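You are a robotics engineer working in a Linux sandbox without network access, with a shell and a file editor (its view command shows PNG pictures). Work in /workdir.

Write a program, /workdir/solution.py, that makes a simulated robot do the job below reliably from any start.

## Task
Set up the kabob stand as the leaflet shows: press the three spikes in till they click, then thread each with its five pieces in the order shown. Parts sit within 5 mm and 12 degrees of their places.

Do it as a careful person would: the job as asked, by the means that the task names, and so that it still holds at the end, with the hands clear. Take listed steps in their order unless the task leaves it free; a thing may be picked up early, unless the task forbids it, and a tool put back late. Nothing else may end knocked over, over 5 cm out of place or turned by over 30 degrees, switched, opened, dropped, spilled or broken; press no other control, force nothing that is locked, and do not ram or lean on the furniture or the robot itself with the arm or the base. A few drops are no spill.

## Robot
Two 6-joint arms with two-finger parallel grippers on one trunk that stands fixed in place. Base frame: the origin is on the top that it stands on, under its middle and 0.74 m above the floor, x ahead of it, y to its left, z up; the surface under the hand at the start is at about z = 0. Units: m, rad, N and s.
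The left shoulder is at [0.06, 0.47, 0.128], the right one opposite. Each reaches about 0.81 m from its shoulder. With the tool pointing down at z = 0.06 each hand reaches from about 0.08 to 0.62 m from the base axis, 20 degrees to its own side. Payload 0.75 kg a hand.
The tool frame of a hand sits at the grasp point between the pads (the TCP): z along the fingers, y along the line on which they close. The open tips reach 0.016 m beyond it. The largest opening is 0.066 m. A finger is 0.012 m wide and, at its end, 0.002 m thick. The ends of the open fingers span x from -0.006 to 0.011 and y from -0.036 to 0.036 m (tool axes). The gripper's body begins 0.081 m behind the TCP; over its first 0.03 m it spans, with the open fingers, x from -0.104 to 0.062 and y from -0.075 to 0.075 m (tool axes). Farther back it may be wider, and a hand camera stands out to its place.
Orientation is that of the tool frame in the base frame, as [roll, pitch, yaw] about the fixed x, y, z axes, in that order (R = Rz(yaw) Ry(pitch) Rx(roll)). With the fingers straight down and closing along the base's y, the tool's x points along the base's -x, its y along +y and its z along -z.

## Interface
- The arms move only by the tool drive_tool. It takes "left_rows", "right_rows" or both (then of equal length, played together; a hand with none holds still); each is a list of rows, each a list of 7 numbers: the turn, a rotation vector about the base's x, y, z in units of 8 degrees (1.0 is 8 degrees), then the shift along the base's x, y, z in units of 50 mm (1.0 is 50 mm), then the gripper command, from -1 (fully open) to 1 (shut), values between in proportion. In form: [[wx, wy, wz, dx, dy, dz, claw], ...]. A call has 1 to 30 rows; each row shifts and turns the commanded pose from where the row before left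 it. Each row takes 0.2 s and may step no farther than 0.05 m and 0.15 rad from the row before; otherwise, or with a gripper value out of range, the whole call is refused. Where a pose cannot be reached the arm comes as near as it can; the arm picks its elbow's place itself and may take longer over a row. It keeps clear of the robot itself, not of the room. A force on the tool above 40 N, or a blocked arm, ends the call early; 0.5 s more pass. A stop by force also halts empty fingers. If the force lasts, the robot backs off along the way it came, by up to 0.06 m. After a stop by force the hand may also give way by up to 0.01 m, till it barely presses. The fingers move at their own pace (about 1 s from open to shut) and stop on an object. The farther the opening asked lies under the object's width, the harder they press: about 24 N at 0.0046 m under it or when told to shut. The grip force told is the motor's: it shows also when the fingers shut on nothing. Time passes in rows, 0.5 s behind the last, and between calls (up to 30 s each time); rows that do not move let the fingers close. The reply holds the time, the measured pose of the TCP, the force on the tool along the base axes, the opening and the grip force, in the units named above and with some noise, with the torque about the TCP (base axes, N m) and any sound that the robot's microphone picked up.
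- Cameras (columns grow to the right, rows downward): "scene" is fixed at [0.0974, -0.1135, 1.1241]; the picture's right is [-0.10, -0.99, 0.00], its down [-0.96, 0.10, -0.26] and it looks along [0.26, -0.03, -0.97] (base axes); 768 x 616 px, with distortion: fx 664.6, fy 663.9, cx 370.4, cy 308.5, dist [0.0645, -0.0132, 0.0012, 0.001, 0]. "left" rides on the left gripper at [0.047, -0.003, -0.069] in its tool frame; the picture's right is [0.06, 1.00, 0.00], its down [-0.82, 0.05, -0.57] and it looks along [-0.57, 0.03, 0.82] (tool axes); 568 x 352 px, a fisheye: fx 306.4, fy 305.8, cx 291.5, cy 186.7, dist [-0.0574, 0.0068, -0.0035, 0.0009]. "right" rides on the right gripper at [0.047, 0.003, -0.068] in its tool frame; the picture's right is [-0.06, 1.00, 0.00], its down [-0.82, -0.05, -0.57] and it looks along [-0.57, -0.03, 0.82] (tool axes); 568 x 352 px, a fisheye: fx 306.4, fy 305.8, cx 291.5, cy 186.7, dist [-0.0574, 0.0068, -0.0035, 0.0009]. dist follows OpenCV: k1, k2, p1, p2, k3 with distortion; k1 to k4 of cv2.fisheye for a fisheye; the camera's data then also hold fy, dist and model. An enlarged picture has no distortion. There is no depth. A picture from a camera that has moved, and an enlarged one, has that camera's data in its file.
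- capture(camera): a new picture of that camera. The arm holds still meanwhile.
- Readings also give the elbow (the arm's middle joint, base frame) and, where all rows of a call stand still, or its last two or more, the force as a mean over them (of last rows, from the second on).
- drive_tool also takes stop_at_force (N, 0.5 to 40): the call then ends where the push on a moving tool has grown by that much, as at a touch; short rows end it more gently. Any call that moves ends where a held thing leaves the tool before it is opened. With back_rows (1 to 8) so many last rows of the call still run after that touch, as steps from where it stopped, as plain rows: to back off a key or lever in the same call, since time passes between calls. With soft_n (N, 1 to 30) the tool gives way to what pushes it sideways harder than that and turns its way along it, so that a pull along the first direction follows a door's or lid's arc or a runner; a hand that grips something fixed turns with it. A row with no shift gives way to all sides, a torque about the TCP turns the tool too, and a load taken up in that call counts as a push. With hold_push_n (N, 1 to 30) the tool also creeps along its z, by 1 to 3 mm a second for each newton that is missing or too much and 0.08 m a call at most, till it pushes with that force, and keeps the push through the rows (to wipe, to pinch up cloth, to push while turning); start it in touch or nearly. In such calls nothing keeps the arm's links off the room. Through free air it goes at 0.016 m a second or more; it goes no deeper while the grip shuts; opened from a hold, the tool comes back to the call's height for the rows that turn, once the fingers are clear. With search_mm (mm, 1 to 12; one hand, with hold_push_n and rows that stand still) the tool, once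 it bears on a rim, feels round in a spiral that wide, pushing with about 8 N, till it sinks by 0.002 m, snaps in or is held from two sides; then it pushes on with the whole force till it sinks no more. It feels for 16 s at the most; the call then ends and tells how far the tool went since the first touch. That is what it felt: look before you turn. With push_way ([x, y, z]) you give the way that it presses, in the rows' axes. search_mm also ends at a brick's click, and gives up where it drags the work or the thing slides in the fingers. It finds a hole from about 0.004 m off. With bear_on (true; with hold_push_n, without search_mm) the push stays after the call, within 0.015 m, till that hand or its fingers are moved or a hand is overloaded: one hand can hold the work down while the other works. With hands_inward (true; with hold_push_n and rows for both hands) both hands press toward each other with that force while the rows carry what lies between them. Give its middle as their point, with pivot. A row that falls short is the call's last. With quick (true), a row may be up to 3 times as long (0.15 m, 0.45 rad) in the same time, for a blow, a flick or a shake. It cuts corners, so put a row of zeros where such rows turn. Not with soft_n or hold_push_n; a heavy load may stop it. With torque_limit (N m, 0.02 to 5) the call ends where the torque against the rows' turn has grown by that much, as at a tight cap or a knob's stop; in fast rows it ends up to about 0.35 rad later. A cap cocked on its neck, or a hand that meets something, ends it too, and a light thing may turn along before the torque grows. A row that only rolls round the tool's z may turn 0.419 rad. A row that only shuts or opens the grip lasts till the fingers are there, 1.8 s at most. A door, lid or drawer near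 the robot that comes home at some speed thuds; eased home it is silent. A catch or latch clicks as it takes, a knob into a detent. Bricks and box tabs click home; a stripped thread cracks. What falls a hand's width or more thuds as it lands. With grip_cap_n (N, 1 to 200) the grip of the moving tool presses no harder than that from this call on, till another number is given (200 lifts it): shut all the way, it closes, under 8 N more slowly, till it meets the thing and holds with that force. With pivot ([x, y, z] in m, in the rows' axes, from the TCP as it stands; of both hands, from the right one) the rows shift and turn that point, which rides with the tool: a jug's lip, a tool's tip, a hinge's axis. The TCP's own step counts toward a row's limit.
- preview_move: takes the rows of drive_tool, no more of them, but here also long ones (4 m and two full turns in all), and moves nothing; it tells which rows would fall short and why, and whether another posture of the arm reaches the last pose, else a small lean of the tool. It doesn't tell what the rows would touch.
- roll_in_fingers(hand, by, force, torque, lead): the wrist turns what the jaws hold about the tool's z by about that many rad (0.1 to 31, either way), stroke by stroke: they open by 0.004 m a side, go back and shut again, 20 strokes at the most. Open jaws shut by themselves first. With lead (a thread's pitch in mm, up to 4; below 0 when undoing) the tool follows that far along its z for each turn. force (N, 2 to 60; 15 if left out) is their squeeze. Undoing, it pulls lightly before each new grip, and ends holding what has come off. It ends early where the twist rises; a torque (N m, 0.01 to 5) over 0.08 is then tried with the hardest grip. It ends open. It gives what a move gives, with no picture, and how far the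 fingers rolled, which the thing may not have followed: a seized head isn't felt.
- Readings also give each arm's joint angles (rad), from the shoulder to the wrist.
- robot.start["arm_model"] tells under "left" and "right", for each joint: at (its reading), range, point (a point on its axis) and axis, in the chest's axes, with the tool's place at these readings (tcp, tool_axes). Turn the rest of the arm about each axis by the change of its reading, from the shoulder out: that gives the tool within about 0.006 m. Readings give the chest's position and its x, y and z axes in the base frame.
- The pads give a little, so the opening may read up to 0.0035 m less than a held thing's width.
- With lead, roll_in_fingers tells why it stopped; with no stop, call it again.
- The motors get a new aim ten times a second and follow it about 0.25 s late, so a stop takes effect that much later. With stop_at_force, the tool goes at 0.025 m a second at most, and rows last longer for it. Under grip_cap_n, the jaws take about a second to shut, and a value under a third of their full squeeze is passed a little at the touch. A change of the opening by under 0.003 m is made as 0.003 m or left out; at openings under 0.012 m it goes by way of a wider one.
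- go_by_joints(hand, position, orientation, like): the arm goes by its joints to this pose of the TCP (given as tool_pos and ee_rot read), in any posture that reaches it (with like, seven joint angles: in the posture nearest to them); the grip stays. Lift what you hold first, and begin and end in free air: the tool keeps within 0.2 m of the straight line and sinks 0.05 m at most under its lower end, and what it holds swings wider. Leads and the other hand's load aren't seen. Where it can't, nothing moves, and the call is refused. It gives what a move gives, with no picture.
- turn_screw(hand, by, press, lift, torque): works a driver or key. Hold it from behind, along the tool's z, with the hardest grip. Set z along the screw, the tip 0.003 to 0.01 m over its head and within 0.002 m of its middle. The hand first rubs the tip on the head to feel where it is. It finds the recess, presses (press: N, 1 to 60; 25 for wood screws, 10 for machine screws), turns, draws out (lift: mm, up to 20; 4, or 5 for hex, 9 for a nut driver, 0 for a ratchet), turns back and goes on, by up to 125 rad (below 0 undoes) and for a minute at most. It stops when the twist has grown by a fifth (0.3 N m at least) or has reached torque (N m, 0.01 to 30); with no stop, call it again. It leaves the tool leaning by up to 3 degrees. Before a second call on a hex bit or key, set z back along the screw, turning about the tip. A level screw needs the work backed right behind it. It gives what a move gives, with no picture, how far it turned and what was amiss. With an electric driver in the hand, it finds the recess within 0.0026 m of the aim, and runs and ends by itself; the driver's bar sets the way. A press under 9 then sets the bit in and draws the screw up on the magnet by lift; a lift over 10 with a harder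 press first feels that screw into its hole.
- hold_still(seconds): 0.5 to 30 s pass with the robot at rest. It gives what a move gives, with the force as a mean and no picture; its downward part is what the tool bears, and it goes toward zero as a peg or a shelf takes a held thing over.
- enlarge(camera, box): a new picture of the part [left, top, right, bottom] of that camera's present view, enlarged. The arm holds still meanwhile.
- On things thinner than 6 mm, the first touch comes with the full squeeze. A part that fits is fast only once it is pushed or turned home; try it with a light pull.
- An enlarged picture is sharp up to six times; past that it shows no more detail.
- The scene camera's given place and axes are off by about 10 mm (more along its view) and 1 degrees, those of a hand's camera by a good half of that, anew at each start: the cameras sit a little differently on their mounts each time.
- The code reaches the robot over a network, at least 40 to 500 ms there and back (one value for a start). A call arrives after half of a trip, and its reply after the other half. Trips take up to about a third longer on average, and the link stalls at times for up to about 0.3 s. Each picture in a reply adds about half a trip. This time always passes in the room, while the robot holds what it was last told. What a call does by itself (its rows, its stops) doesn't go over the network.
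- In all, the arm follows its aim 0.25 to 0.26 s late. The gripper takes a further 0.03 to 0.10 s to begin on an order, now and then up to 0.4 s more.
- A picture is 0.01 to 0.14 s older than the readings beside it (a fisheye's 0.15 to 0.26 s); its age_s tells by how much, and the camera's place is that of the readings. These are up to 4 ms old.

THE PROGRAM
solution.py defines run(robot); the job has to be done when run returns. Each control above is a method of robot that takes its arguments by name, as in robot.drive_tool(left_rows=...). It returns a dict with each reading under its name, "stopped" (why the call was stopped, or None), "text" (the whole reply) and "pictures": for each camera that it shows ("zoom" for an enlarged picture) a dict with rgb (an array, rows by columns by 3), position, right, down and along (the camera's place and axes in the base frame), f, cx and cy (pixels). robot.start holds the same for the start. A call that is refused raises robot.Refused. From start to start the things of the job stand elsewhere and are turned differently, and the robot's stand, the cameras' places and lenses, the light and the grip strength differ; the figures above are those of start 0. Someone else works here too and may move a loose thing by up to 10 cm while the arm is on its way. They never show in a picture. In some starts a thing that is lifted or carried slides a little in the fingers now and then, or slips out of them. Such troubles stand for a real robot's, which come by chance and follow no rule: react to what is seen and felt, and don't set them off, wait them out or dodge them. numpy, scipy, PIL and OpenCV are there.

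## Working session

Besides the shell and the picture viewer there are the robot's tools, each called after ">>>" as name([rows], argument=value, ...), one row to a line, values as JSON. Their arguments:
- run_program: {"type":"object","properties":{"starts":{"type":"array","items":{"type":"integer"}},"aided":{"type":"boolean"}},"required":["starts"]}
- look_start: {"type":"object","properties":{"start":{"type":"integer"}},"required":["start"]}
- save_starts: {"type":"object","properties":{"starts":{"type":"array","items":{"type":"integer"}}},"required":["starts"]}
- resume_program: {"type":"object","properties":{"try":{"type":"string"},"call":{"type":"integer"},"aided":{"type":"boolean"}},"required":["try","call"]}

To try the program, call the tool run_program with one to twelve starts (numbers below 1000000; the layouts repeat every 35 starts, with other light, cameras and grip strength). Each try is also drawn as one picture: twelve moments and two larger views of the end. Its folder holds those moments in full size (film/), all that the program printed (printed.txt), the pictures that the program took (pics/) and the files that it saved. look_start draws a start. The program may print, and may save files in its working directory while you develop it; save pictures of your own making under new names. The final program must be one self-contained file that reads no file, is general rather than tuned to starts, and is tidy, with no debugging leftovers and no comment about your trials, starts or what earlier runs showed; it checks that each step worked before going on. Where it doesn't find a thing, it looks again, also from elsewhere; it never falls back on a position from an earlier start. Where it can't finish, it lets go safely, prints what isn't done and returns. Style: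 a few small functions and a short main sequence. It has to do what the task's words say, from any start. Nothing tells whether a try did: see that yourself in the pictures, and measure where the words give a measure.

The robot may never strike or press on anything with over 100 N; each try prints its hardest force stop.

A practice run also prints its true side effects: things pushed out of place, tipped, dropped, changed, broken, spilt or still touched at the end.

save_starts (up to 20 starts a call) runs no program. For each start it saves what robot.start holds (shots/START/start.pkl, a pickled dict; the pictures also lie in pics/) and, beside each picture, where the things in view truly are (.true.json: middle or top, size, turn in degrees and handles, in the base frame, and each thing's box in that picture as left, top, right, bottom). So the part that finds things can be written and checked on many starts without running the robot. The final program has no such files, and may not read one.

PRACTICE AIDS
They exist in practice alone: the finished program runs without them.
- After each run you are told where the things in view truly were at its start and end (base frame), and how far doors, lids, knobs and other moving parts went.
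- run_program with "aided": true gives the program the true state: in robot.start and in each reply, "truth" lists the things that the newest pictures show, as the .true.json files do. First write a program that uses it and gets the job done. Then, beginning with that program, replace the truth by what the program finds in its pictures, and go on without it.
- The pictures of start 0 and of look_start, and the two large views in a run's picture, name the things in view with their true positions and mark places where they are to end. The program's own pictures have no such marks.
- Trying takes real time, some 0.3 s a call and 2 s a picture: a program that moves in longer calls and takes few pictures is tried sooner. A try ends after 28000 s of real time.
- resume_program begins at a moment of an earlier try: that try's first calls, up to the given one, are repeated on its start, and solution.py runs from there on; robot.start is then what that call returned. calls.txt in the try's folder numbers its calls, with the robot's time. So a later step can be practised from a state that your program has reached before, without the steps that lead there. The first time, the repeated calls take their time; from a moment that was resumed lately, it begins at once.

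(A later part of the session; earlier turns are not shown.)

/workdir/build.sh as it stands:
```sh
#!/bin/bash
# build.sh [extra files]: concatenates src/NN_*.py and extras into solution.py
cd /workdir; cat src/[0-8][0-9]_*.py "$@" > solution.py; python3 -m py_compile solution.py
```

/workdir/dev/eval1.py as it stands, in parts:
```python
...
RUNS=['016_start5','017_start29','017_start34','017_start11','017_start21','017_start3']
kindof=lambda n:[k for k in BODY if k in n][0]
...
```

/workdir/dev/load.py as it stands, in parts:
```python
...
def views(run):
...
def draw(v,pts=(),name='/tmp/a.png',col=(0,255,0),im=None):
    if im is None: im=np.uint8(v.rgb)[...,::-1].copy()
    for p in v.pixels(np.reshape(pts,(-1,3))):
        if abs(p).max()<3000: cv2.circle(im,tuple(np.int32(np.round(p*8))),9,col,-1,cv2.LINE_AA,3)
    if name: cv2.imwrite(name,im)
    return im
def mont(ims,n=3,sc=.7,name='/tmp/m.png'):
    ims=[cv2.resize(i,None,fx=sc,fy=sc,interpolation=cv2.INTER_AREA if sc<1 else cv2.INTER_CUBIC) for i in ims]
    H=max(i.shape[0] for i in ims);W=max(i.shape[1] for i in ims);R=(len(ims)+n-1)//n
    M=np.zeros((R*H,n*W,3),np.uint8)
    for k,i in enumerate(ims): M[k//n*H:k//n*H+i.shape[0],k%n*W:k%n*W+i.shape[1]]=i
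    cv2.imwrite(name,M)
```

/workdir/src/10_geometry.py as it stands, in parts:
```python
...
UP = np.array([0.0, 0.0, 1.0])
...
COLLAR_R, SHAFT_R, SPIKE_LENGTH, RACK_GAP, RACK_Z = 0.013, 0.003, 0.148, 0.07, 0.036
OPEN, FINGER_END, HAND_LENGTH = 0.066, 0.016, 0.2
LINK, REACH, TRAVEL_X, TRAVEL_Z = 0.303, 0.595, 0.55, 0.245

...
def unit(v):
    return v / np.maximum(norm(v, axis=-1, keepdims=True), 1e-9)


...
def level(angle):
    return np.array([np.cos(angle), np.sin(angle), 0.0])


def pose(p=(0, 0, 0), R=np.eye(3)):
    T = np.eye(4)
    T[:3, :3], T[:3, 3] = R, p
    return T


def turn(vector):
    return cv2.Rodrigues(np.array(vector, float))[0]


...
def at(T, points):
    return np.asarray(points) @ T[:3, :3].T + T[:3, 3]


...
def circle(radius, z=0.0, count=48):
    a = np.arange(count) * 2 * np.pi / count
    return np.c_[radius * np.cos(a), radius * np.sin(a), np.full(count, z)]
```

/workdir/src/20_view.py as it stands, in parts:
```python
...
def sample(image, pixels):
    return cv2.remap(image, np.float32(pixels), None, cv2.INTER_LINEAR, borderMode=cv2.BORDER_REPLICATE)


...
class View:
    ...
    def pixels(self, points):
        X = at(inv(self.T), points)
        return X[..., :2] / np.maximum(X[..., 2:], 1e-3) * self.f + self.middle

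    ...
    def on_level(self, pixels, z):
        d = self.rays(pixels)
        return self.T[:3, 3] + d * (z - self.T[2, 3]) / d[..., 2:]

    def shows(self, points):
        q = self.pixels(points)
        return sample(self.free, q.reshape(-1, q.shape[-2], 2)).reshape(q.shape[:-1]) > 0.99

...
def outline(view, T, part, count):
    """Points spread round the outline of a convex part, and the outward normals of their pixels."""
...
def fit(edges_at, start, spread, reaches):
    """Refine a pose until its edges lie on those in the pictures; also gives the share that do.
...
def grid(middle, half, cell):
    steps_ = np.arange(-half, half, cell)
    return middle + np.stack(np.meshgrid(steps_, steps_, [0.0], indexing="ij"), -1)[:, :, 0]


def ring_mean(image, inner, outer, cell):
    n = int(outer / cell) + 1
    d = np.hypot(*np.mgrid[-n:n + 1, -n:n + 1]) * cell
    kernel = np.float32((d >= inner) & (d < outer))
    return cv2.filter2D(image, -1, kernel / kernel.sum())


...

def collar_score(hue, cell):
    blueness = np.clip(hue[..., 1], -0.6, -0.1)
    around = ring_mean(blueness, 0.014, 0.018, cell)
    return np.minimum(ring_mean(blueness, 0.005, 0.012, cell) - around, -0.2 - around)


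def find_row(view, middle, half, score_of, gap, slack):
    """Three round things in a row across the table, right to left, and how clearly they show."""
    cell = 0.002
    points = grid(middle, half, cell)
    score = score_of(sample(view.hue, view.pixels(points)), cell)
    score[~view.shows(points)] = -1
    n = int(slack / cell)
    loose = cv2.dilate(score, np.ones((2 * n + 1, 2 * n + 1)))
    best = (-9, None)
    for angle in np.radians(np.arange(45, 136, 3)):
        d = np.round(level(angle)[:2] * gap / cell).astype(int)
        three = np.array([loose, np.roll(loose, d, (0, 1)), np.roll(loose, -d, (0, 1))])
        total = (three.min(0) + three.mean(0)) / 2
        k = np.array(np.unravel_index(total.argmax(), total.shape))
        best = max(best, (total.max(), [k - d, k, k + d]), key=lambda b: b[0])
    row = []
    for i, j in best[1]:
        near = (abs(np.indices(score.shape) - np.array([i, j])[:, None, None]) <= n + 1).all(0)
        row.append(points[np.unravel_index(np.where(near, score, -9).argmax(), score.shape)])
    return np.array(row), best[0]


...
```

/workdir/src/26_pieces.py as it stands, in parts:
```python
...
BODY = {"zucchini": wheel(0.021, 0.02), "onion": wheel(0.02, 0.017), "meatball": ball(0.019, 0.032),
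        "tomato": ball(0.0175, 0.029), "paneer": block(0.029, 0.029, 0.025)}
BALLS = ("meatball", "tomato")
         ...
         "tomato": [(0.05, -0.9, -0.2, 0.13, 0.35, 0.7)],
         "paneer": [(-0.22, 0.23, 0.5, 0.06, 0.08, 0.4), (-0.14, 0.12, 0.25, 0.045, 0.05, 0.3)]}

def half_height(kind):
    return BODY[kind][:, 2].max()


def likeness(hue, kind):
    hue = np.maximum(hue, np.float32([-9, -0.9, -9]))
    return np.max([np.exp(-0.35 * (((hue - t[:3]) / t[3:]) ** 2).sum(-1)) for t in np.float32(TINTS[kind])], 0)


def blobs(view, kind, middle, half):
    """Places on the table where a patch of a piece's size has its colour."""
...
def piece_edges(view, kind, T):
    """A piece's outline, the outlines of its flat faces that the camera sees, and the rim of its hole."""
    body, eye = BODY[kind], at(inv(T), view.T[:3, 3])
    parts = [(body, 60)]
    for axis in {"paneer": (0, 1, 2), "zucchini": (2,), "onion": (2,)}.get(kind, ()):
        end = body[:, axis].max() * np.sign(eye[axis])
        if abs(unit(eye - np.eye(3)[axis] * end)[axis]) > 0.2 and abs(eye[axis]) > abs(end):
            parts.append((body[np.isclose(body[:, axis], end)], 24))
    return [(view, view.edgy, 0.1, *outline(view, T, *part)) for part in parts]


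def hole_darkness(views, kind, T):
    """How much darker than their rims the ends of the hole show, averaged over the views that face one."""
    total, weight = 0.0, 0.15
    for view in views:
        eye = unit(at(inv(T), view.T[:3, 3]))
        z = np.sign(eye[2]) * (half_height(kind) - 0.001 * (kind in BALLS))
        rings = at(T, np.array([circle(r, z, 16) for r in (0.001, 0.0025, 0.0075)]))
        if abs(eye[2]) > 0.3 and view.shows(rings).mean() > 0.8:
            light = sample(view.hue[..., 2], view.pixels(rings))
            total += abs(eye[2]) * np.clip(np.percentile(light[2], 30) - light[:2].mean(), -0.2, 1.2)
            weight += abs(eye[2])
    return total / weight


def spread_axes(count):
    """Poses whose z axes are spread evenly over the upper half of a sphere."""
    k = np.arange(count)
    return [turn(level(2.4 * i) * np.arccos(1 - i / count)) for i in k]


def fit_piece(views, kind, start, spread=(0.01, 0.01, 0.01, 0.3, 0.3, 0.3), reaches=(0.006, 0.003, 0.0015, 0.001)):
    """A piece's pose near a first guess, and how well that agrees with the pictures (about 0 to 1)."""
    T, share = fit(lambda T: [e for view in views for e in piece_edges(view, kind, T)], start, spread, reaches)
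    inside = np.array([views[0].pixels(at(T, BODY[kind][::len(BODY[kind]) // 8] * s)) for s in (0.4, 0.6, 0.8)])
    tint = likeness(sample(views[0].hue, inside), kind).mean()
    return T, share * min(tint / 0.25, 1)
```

```bash
cd /workdir && cat >> src/26_pieces.py <<'E'


def pose_of_piece(views, kind, near):
    """Search for the way a piece lies; gives its pose, its agreement with the pictures and its hole's darkness."""
    def rated(T, agreement):
        darkness = hole_darkness(views, kind, T)
        return agreement + 0.4 * darkness, T, agreement, darkness

    def best_of(place, attitudes, **options):
        return max((rated(*fit_piece(views, kind, pose(place, R), **options)) for R in attitudes), key=lambda f: f[0])

    yaws = [turn(UP * a) for a in ((0, 0.4, 0.8, 1.2) if kind == "paneer" else (0,))]
    best = best_of(near, yaws)
    if kind in BALLS:
        place = best[1][:3, 3]
        axes = sorted(spread_axes(400), key=lambda R: -hole_darkness(views, kind, pose(place, R)))
        best = best_of(place, axes[:1], spread=[0.005] * 3 + [0.02] * 3, reaches=(0.002, 0.001))
    elif best[2] < 0.8:
        tilted = [R @ Y for R in spread_axes(20)[1:] for Y in yaws[::2]]
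        best = max(best, best_of(best[1][:3, 3], tilted), key=lambda f: f[0])
    if kind == "paneer":
        T = best[1]
        best = best_of(T[:3, 3], [np.roll(T[:3, :3], k, 1) for k in range(3)], reaches=(0.003, 0.0015, 0.001))
    return best[1:]
E
./build.sh; cat > dev/eval2.py <<'E'
import sys;sys.path.insert(0,'dev')
from eval1 import *
ims=[];n=0
for r in RUNS:
  V=views(r)
  for i,v in enumerate(V):
    if v.extra['tag'][0]!='near': continue
    t=v.extra['tag'][1];kind=kindof(t['name']);c=np.array(t['centre']);t0=time.time()
    b=blobs(V[i-1],kind,c,.13)
    if not len(b): print(n,'no blob');n+=1;continue
    p=min(b,key=lambda p:norm(p-c))
    T,ag,dk=pose_of_piece([v],kind,p)
    tilt=np.degrees(np.arccos(abs(T[2,2])))
    print(n,kind[:4],(T[:3,3]-c)*1000,'tilt %.0f/%d ag %.2f dk %.2f %.1fs'%(tilt,t['tilt'],ag,dk,time.time()-t0),end=' | ' if n%2==0 else '\n')
    z=half_height(kind)*np.sign(at(inv(T),v.T[:3,3])[2])
    if kind in BALLS and len(ims)<12 or t['tilt'] or ag<.6: 
        im=draw(v,np.concatenate([at(T,e[3]) for e in piece_edges(v,kind,T)]+[at(T,circle(.004,z,16))]))[84:-84,84:-84].copy();cv2.putText(im,str(n),(5,40),0,1.2,(255,255,0),2);ims.append(im)
    n+=1
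mont(ims,6,.58)
E
python3 dev/eval2.py
```

```text
0 onio [-2.  -2.7 -4.5] tilt 2/0 ag 0.96 dk 0.33 0.0s | 1 toma [-0.9 -1.  -0.2] tilt 9/0 ag 1.00 dk 1.04 0.1s
2 pane [ 6.7 -5.9 -4.1] tilt 1/0 ag 1.00 dk 0.38 0.1s | 3 pane [ 6.  -2.3 -1.2] tilt 0/0 ag 0.97 dk 0.81 0.1s
4 meat [ 8.8 -1.5 -5.8] tilt 73/98 ag 0.65 dk 0.22 0.1s | 5 pane [ 7.4 -3.1 -2.5] tilt 0/0 ag 0.98 dk 0.45 0.1s
6 toma [-3.4  0.9 -3.1] tilt 0/0 ag 1.00 dk 1.04 0.2s | 7 pane [-4.2  1.1 -1.5] tilt 90/90 ag 0.88 dk -0.10 0.8s
8 toma [-0.3  1.9  0.1] tilt 8/0 ag 1.00 dk 0.46 0.1s | 9 onio [-0.9  2.2 -1.1] tilt 1/0 ag 0.97 dk 0.29 0.0s
10 pane [-3.8  1.5 -0.9] tilt 0/0 ag 0.94 dk 0.51 0.1s | 11 meat [  7.2 -11.8 -11.9] tilt 8/0 ag 0.83 dk 1.03 0.1s
12 meat [ 4.3 -5.5 -0.7] tilt 6/0 ag 0.98 dk 0.87 0.1s | 13 zucc [ 8.6  7.3 -0.6] tilt 1/0 ag 1.00 dk 0.60 0.0s
14 toma [6.  6.2 2.8] tilt 6/0 ag 1.00 dk 0.74 0.1s | 15 zucc [7.6 4.1 1. ] tilt 10/0 ag 0.86 dk 0.99 0.0s
16 pane [-1.6  6.2 -4. ] tilt 36/35 ag 0.93 dk 0.16 0.9s | 17 pane [-1.   4.1 -1.5] tilt 90/90 ag 1.00 dk 0.00 0.1s
18 meat [  6.5   1.5 -11.8] tilt 11/0 ag 0.85 dk 0.93 0.1s | 19 meat [-3.1  6.9  0.2] tilt 6/0 ag 0.95 dk 1.02 0.1s
20 zucc [0.2 6.  0.8] tilt 2/0 ag 1.00 dk 0.58 0.0s | 21 onio [-0.6  4.3 -1.6] tilt 2/0 ag 0.99 dk 0.39 0.2s
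22 onio [ 1.6  4.8 -0.1] tilt 26/0 ag 0.94 dk 0.46 0.2s | 23 toma [0.2 5.4 3.6] tilt 11/0 ag 1.00 dk 0.40 0.1s
24 zucc [0.6 6.9 1. ] tilt 35/0 ag 0.94 dk 0.49 0.2s | 25 onio [ 2.   1.3 -1.6] tilt 1/0 ag 0.95 dk 0.66 0.0s
26 toma [-2.5  3.8 -2.7] tilt 9/0 ag 1.00 dk 1.04 0.1s | 27 meat [2.9 0.4 2.1] tilt 11/0 ag 0.98 dk 0.79 0.1s
28 pane [3.1 0.1 1.1] tilt 27/27 ag 0.92 dk 0.29 0.8s | 29 pane [ 2.6  0.2 -0.6] tilt 1/0 ag 0.98 dk 0.42 0.1s
30 meat [ 12.1  -7.5 -12.8] tilt 11/0 ag 0.76 dk 0.84 0.1s | 31 meat [ 5.2 -4.6  1.5] tilt 87/0 ag 0.80 dk 0.00 0.1s
32 pane [ 4.6 -4.7 -1. ] tilt 1/0 ag 0.96 dk 0.41 0.1s | 33 pane [ 7.4 -3.1 -0.9] tilt 1/0 ag 0.94 dk 0.48 0.1s
34 meat [ 13.4   3.1 -13.7] tilt 13/0 ag 0.75 dk 1.04 0.1s | 35 pane [ 6.6 -1.1 -0.6] tilt 1/0 ag 0.98 dk 0.60 0.1s
36 onio [ 4.5 -2.  -0.3] tilt 2/0 ag 1.00 dk 0.42 0.0s | 37 toma [ 4.1 -1.4 -0.6] tilt 9/0 ag 1.00 dk 1.04 0.1s
38 zucc [ 4.9 -2.  -0.2] tilt 2/0 ag 0.99 dk 0.70 0.0s | 39 toma [ 3.2 -3.7  3.2] tilt 11/0 ag 1.00 dk 0.55 0.1s
40 toma [-0.4 -4.3  1.2] tilt 0/0 ag 1.00 dk 1.02 0.1s | 41 zucc [ 4.1 -4.9 -4.1] tilt 10/0 ag 0.90 dk 1.04 0.0s
42 onio [ 2.6 -3.2 -3.3] tilt 2/0 ag 1.00 dk 0.64 0.0s | 43 pane [ 4.  -2.5 -0.7] tilt 1/0 ag 0.97 dk 0.56 0.8s
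44 meat [1.7 0.5 0.8] tilt 6/0 ag 0.98 dk 1.03 0.1s | 45 pane [ 2.5 -1.7 -1.9] tilt 25/25 ag 0.93 dk 0.48 0.9s
46 pane [ 2.7  1.  -2.7] tilt 0/0 ag 0.99 dk 0.48 0.1s | 47 meat [ 1.9 -1.4 -0.8] tilt 11/0 ag 0.95 dk 1.04 0.1s
```

View /tmp/m.png

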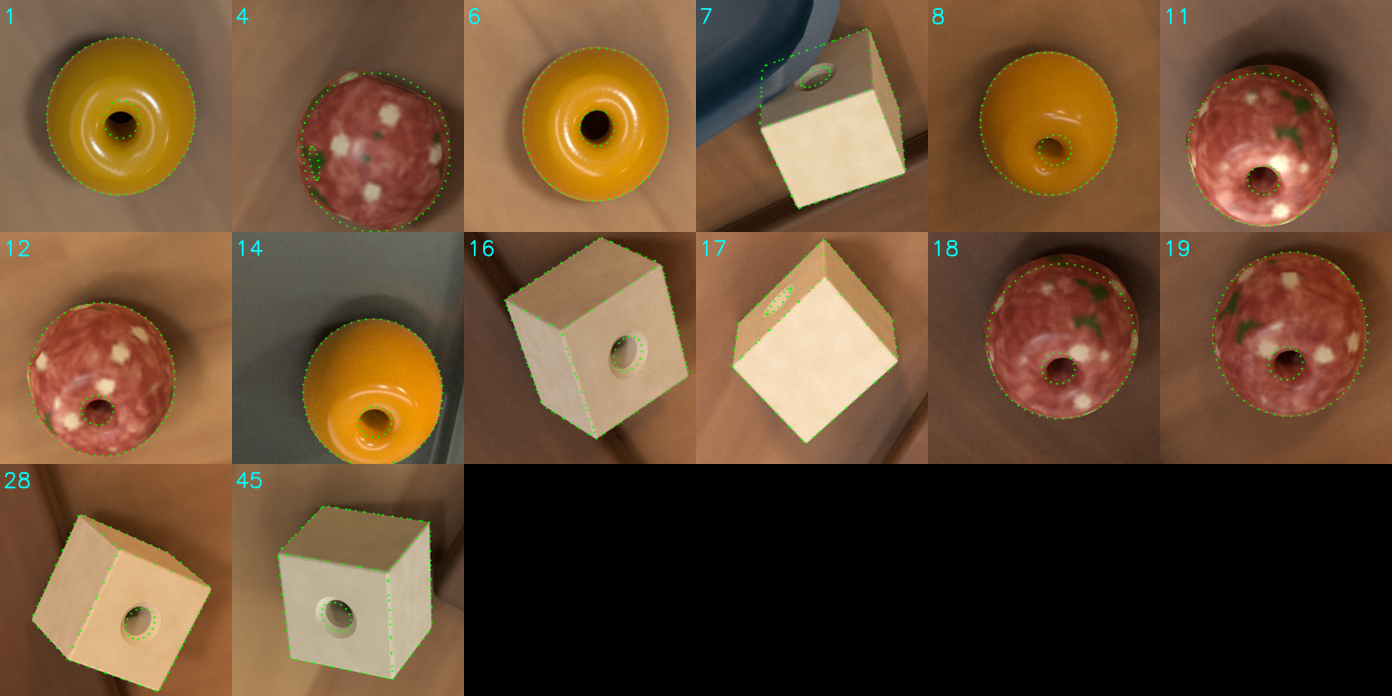

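```bash
cd /workdir && python3 - <<'E'
s=open('src/26_pieces.py').read()
a=s.index('def hole_darkness')
s=s[:a]+'''def hole_darkness(view, kind, place, attitudes):
    """For each attitude, how much darker than its rim the near end of the hole shows."""
    facing = attitudes[:, :, 2] @ unit(view.T[:3, 3] - place)
    end, sunk = half_height(kind), 0.003 * (kind in BALLS)
    rings = np.r_[circle(0.001, end - sunk, 8), circle(0.0025, end - sunk, 16), circle(0.0075, end, 24)]
    points = place + rings @ attitudes.transpose(0, 2, 1) * np.sign(facing)[:, None, None]
    light = sample(view.hue[..., 2], view.pixels(points))
    darkness = np.percentile(light[:, 24:], 25, axis=1) - np.sort(light[:, :24])[:, 6:].mean(1)
    return darkness * (abs(facing) > 0.35) * (view.shows(points).mean(1) > 0.7)


def spread_axes(count):
    """Attitudes whose z axes are spread evenly over the upper half of a sphere."""
    return np.array([turn(level(2.4 * i) * np.arccos(1 - i / count)) for i in range(count)])


def fit_piece(view, kind, start, spread=(0.015, 0.3), reaches=(0.006, 0.004, 0.002, 0.001)):
    """A piece's pose near a first guess, and how well that agrees with the picture (0 to 1)."""
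    T, share = fit(lambda T: piece_edges(view, kind, T), start, np.repeat(spread, 3), reaches)
    inside = np.array([view.pixels(at(T, BODY[kind][::len(BODY[kind]) // 8 + 1] * s)) for s in (0.4, 0.6, 0.8)])
    return T, share * min(likeness(sample(view.hue, inside), kind).mean() / 0.25, 1)


def best_fit(view, kind, starts, **options):
    def merit(found):
        T, agreement = found
        darkness = hole_darkness(view, kind, T[:3, 3], T[None, :3, :3])[0]
        return agreement + 0.3 * np.clip(darkness, 0, 0.4) + 0.04 * (abs(T[2, 2]) > 0.99)

    return max((fit_piece(view, kind, start, **options) for start in starts), key=merit)


def upright_guesses(view, kind, place):
    yaws = (0, 0.5, 1) if kind == "paneer" else (0,)
    ray = view.pixels(place)
    return [pose(view.on_level(ray, half_height(kind) + z), turn(UP * a)) for a in yaws for z in (0, 0.012)]


def turn_to_hole(view, kind, T):
    """A ball's pose with its axis through the darkest spot, and how dark that is."""
    attitudes = spread_axes(1500)
    darkness = hole_darkness(view, kind, T[:3, 3], attitudes)
    return pose(T[:3, 3], attitudes[darkness.argmax()]), darkness.max()


def pose_of_piece(view, kind, place):
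    """Search for the way a piece lies; gives its pose and its agreement with the picture."""
    T, agreement = best_fit(view, kind, upright_guesses(view, kind, place))
    if agreement < 0.9:
        turned = [pose(T[:3, 3], R @ turn(UP * a)) for R in spread_axes(16) for a in (0, 0.8)[:1 + (kind == "paneer")]]
        T, agreement = best_fit(view, kind, turned + upright_guesses(view, kind, T[:3, 3]))
    if kind == "paneer":
        return best_fit(view, kind, [pose(T[:3, 3], np.roll(T[:3, :3], k, 1)) for k in range(3)])
    return T, agreement
'''
s=s.replace('''    return [(view, view.edgy, 0.1, *outline(view, T, *part)) for part in parts]''','''    if kind == "meatball":
        return [(view, view.hue[..., 0] + view.hue[..., 1], 0.12, *outline(view, T, *parts[0]))]
    return [(view, view.edgy, 0.1, *outline(view, T, *part)) for part in parts]''')
s=s.replace("A piece's outline, the outlines of its flat faces that the camera sees, and the rim of its hole.","A piece's outline and the outlines of its flat faces that the camera sees.")
open('src/26_pieces.py','w').write(s)
s=open('dev/eval2.py').read()
s=s.replace("T,ag,dk=pose_of_piece([v],kind,p)","T,ag=pose_of_piece(v,kind,p);dk=0\n    if kind in BALLS: T,dk=turn_to_hole(v,kind,T)")
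s=s.replace("    print(n,kind[:4]","    if kind!='paneer' or abs(tilt-t['tilt'])>3: print(n,kind[:4]").replace("kind in BALLS and len(ims)<12 or t['tilt'] or ag<.6","kind=='meatball' or ag<.6")
open('dev/eval2.py','w').write(s)
E
./build.sh;python3 dev/eval2.py
```

```text
0 onio [ 0.3 -2.6 -8.2] tilt 4/0 ag 1.00 dk 0.00 0.0s | 1 toma [-0.9 -1.  -0.4] tilt 3/0 ag 1.00 dk 1.43 0.1s
4 meat [ 8.4 -2.1 -4.4] tilt 67/98 ag 0.88 dk -0.00 0.2s | 6 toma [-3.4  0.9 -2.9] tilt 5/0 ag 1.00 dk 2.21 0.1s | 8 toma [-0.9  2.2  1. ] tilt 11/0 ag 1.00 dk 0.41 0.0s | 9 onio [-0.4  2.1 -2. ] tilt 1/0 ag 0.98 dk 0.00 0.0s
11 meat [ 0.8 -4.   1.7] tilt 0/0 ag 0.87 dk 1.17 0.2s
12 meat [ 3.  -5.1  1.7] tilt 0/0 ag 0.91 dk 0.74 0.0s | 13 zucc [ 8.7  7.3 -0.7] tilt 1/0 ag 1.00 dk 0.00 0.0s
14 toma [6.1 6.2 2.7] tilt 2/0 ag 1.00 dk 0.75 0.0s | 15 zucc [ 8.2  4.7 -2.3] tilt 1/0 ag 0.99 dk 0.00 0.0s
18 meat [-0.1  7.3 -0.2] tilt 0/0 ag 0.93 dk 0.84 0.2s | 19 meat [-2.7  6.6 -0.5] tilt 0/0 ag 0.95 dk 0.94 0.1s
20 zucc [0.3 6.1 0.6] tilt 1/0 ag 1.00 dk 0.00 0.0s | 21 onio [-0.8  4.2 -1.2] tilt 2/0 ag 0.96 dk 0.00 0.2s
22 onio [ 1.3  4.8 -0.3] tilt 1/0 ag 0.99 dk 0.00 0.2s | 23 toma [0.2 5.4 3.6] tilt 6/0 ag 1.00 dk 0.33 0.1s
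24 zucc [-1.5  6.2  0.3] tilt 2/0 ag 1.00 dk 0.00 0.3s | 25 onio [ 2.5  1.  -2.6] tilt 1/0 ag 0.96 dk 0.00 0.0s
26 toma [-2.5  3.9 -2.8] tilt 5/0 ag 1.00 dk 1.41 0.1s | 27 meat [2.1 0.7 3.5] tilt 0/0 ag 1.00 dk 0.66 0.1s
30 meat [2.2 0.6 3.4] tilt 0/0 ag 0.85 dk 0.93 0.2s | 31 meat [ 4.9 -4.5  2. ] tilt 21/0 ag 0.84 dk 0.21 0.2s
34 meat [ 5.1 -2.1  3. ] tilt 3/0 ag 0.86 dk 1.25 0.2s | 36 onio [ 4.9 -1.6 -1.2] tilt 2/0 ag 1.00 dk 0.00 0.0s | 37 toma [ 4.1 -1.4 -0.8] tilt 3/0 ag 1.00 dk 1.28 0.0s
38 zucc [ 4.8 -2.2  0.1] tilt 2/0 ag 0.99 dk 0.00 0.0s | 39 toma [ 3.3 -3.7  3.2] tilt 7/0 ag 1.00 dk 0.54 0.1s
40 toma [ 0.2 -4.4  0.4] tilt 0/0 ag 1.00 dk 1.59 0.0s | 41 zucc [ 1.7 -3.8 -1.6] tilt 2/0 ag 0.99 dk 0.00 0.0s
42 onio [ 3.  -3.2 -3.9] tilt 1/0 ag 0.99 dk 0.00 0.0s | 44 meat [1.9 0.4 0.6] tilt 5/0 ag 0.95 dk 1.25 0.0s | 47 meat [ 1.6 -1.4 -0.5] tilt 3/0 ag 0.95 dk 1.61 0.1s
```

View /tmp/m.png

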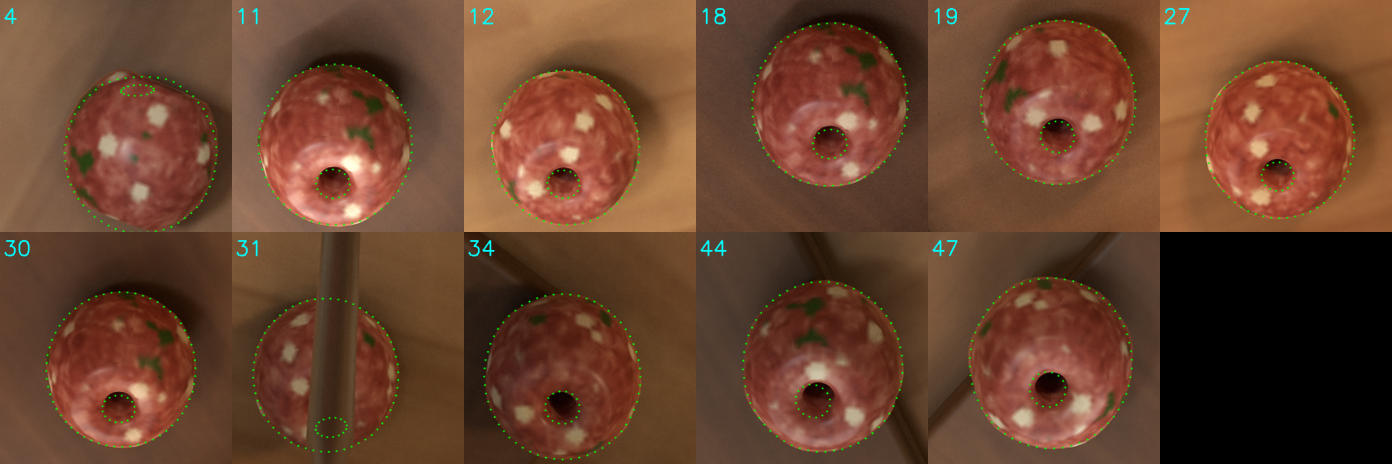

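```bash
cd /workdir && python3 - <<'E'
s=open('src/20_view.py').read()
a=s.index('def collar_score');b=s.index('    n = int(slack / cell)')
s=s[:a]+'''def collar_score(hue, cell):
    rack = np.exp(-(((hue[..., :2] - [-0.13, -0.04]) / [0.08, 0.13]) ** 2).sum(-1) / 2) * (hue[..., 2] > -0.5)
    grey = np.clip(hue[..., 1] / 0.2, 0, 1) * (abs(hue[..., 0] + hue[..., 1]) < 0.2)
    return np.minimum(ring_mean(np.float32(grey), 0.005, 0.012, cell), ring_mean(np.float32(rack), 0.015, 0.024, cell))


def find_row(views, middle, half, score_of, gap, slack):
    """Three round things in a row across the table, right to left, and how clearly they show."""
    cell = 0.002
    points = grid(middle, half, cell)
    seen = [view.shows(points) for view in views]
    scores = [score_of(sample(view.hue, view.pixels(points)), cell) for view in views]
    score = np.sum(np.multiply(seen, scores), 0) / np.maximum(np.sum(seen, 0), 1)
'''+s[b:]
open('src/20_view.py','w').write(s)
s=open('src/40_calib.py').read()
s=s.replace('find_row(view,','find_row([view],')
open('src/40_calib.py','w').write(s)
E
cat > src/27_leaflet.py <<'E'


def leaflet_points(place, across, up):
    """Points of the leaflet that stands at (x, y, turn), given along its foot and up its slope."""
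    slope = level(place[2]) * np.sin(LEAFLET_LEAN) + UP * np.cos(LEAFLET_LEAN)
    return np.r_[place[:2], 0] + np.outer(across, level(place[2] + np.pi / 2)) + np.outer(up, slope)


def find_leaflet(views, pan):
    """The place at which the leaflet's outline has paper inside it and none outside."""
    s, half = np.linspace(-1, 1, 9), LEAFLET_SIZE[0] / 2
    up = (s + 1.1) * 0.4 * LEAFLET_SIZE[1]
    borders = [(np.r_[s * (half - 0.02), [half + d] * 9, [-half - d] * 9], np.r_[[-d] * 9, up, up]) for d in (-0.006, 0.008)]
    paper = [likeness(view.hue, "paper") for view in views]
    places = grid(np.r_[pan[0] + 0.2, pan[1], 0], 0.25, 0.005)[20:80].reshape(-1, 1, 3)
    best = (-1, None)
    for angle in np.radians(np.arange(-15, 16, 3)):
        inner, outer = (places + leaflet_points([0, 0, angle], *border) for border in borders)
        score = sum(((sample(image, view.pixels(inner)) - sample(image, view.pixels(outer)))
                     * view.shows(inner) * view.shows(outer)).mean(1) for view, image in zip(views, paper))
        best = max(best, (score.max(), np.r_[places[score.argmax(), 0, :2], angle]), key=lambda b: b[0])
    return best[1]
E
sed -i 's/^LINK, REACH/LEAFLET_SIZE, LEAFLET_LEAN = (0.43, 0.27), 0.49\nLINK, REACH/' src/10_geometry.py
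sed -i 's/(-0.14, 0.12, 0.25, 0.045, 0.05, 0.3)\]}/(-0.14, 0.12, 0.25, 0.045, 0.05, 0.3)],\n         "paper": [(-0.22, 0.25, 0.3, 0.08, 0.1, 0.5)]}/' src/26_pieces.py
./build.sh; cat > dev/eval3.py <<'E'
import sys;sys.path.insert(0,'dev')
from eval1 import *
np.set_printoptions(precision=3)
ims=[]
for r in RUNS:
  log=pickle.load(open(f'runs/{r}/log.pkl','rb'));pan=log['pan']
  V=[v for v in views(r) if v.extra['tag']=='survey'];t0=time.time()
  row,sc=find_row(V,np.array([.4,pan[1],RACK_Z]),.55,collar_score,RACK_GAP,.004);t1=time.time()
  lf=find_leaflet(V,pan)
  print(r,row[:,:2].ravel(),round(sc,2),lf,pan,round(t1-t0,1),round(time.time()-t1,1))
  s=np.linspace(0,1,20);w,h=LEAFLET_SIZE
  P=leaflet_points(lf,np.r_[s-.5,s-.5,s*0-.5,s*0+.5]*w,np.r_[s*0,s*0+1,s,s]*h)
  v=max(V,key=lambda v:v.shows(P).sum());ims.append(draw(v,P))
mont(ims,3,.7)
E
python3 dev/eval3.py
```

```text
016_start5 [0.456 0.173 0.458 0.241 0.458 0.311] 0.48 [ 0.515 -0.074  0.   ] [ 0.315 -0.069  1.521] 1.1 4.2
017_start29 [0.45  0.038 0.456 0.098 0.466 0.172] 0.4 [ 0.554 -0.122 -0.052] [ 0.374 -0.172  1.58 ] 0.9 4.3
017_start34 [0.498 0.056 0.5   0.126 0.494 0.196] 0.51 [ 0.566 -0.202  0.052] [ 0.376 -0.152  1.565] 1.0 4.1
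017_start11 [0.494 0.128 0.5   0.196 0.502 0.266] 0.43 [ 0.569 -0.124  0.052] [ 0.344 -0.114  1.559] 1.0 4.2
017_start21 [0.842 0.581 0.896 0.631 0.948 0.675] 0.5 [0.567 0.141 0.   ] [0.402 0.141 1.538] 1.1 4.3
017_start3 [0.476 0.102 0.484 0.17  0.488 0.242] 0.5 [ 0.57 -0.09  0.  ] [ 0.405 -0.15   1.593] 1.0 4.1
```

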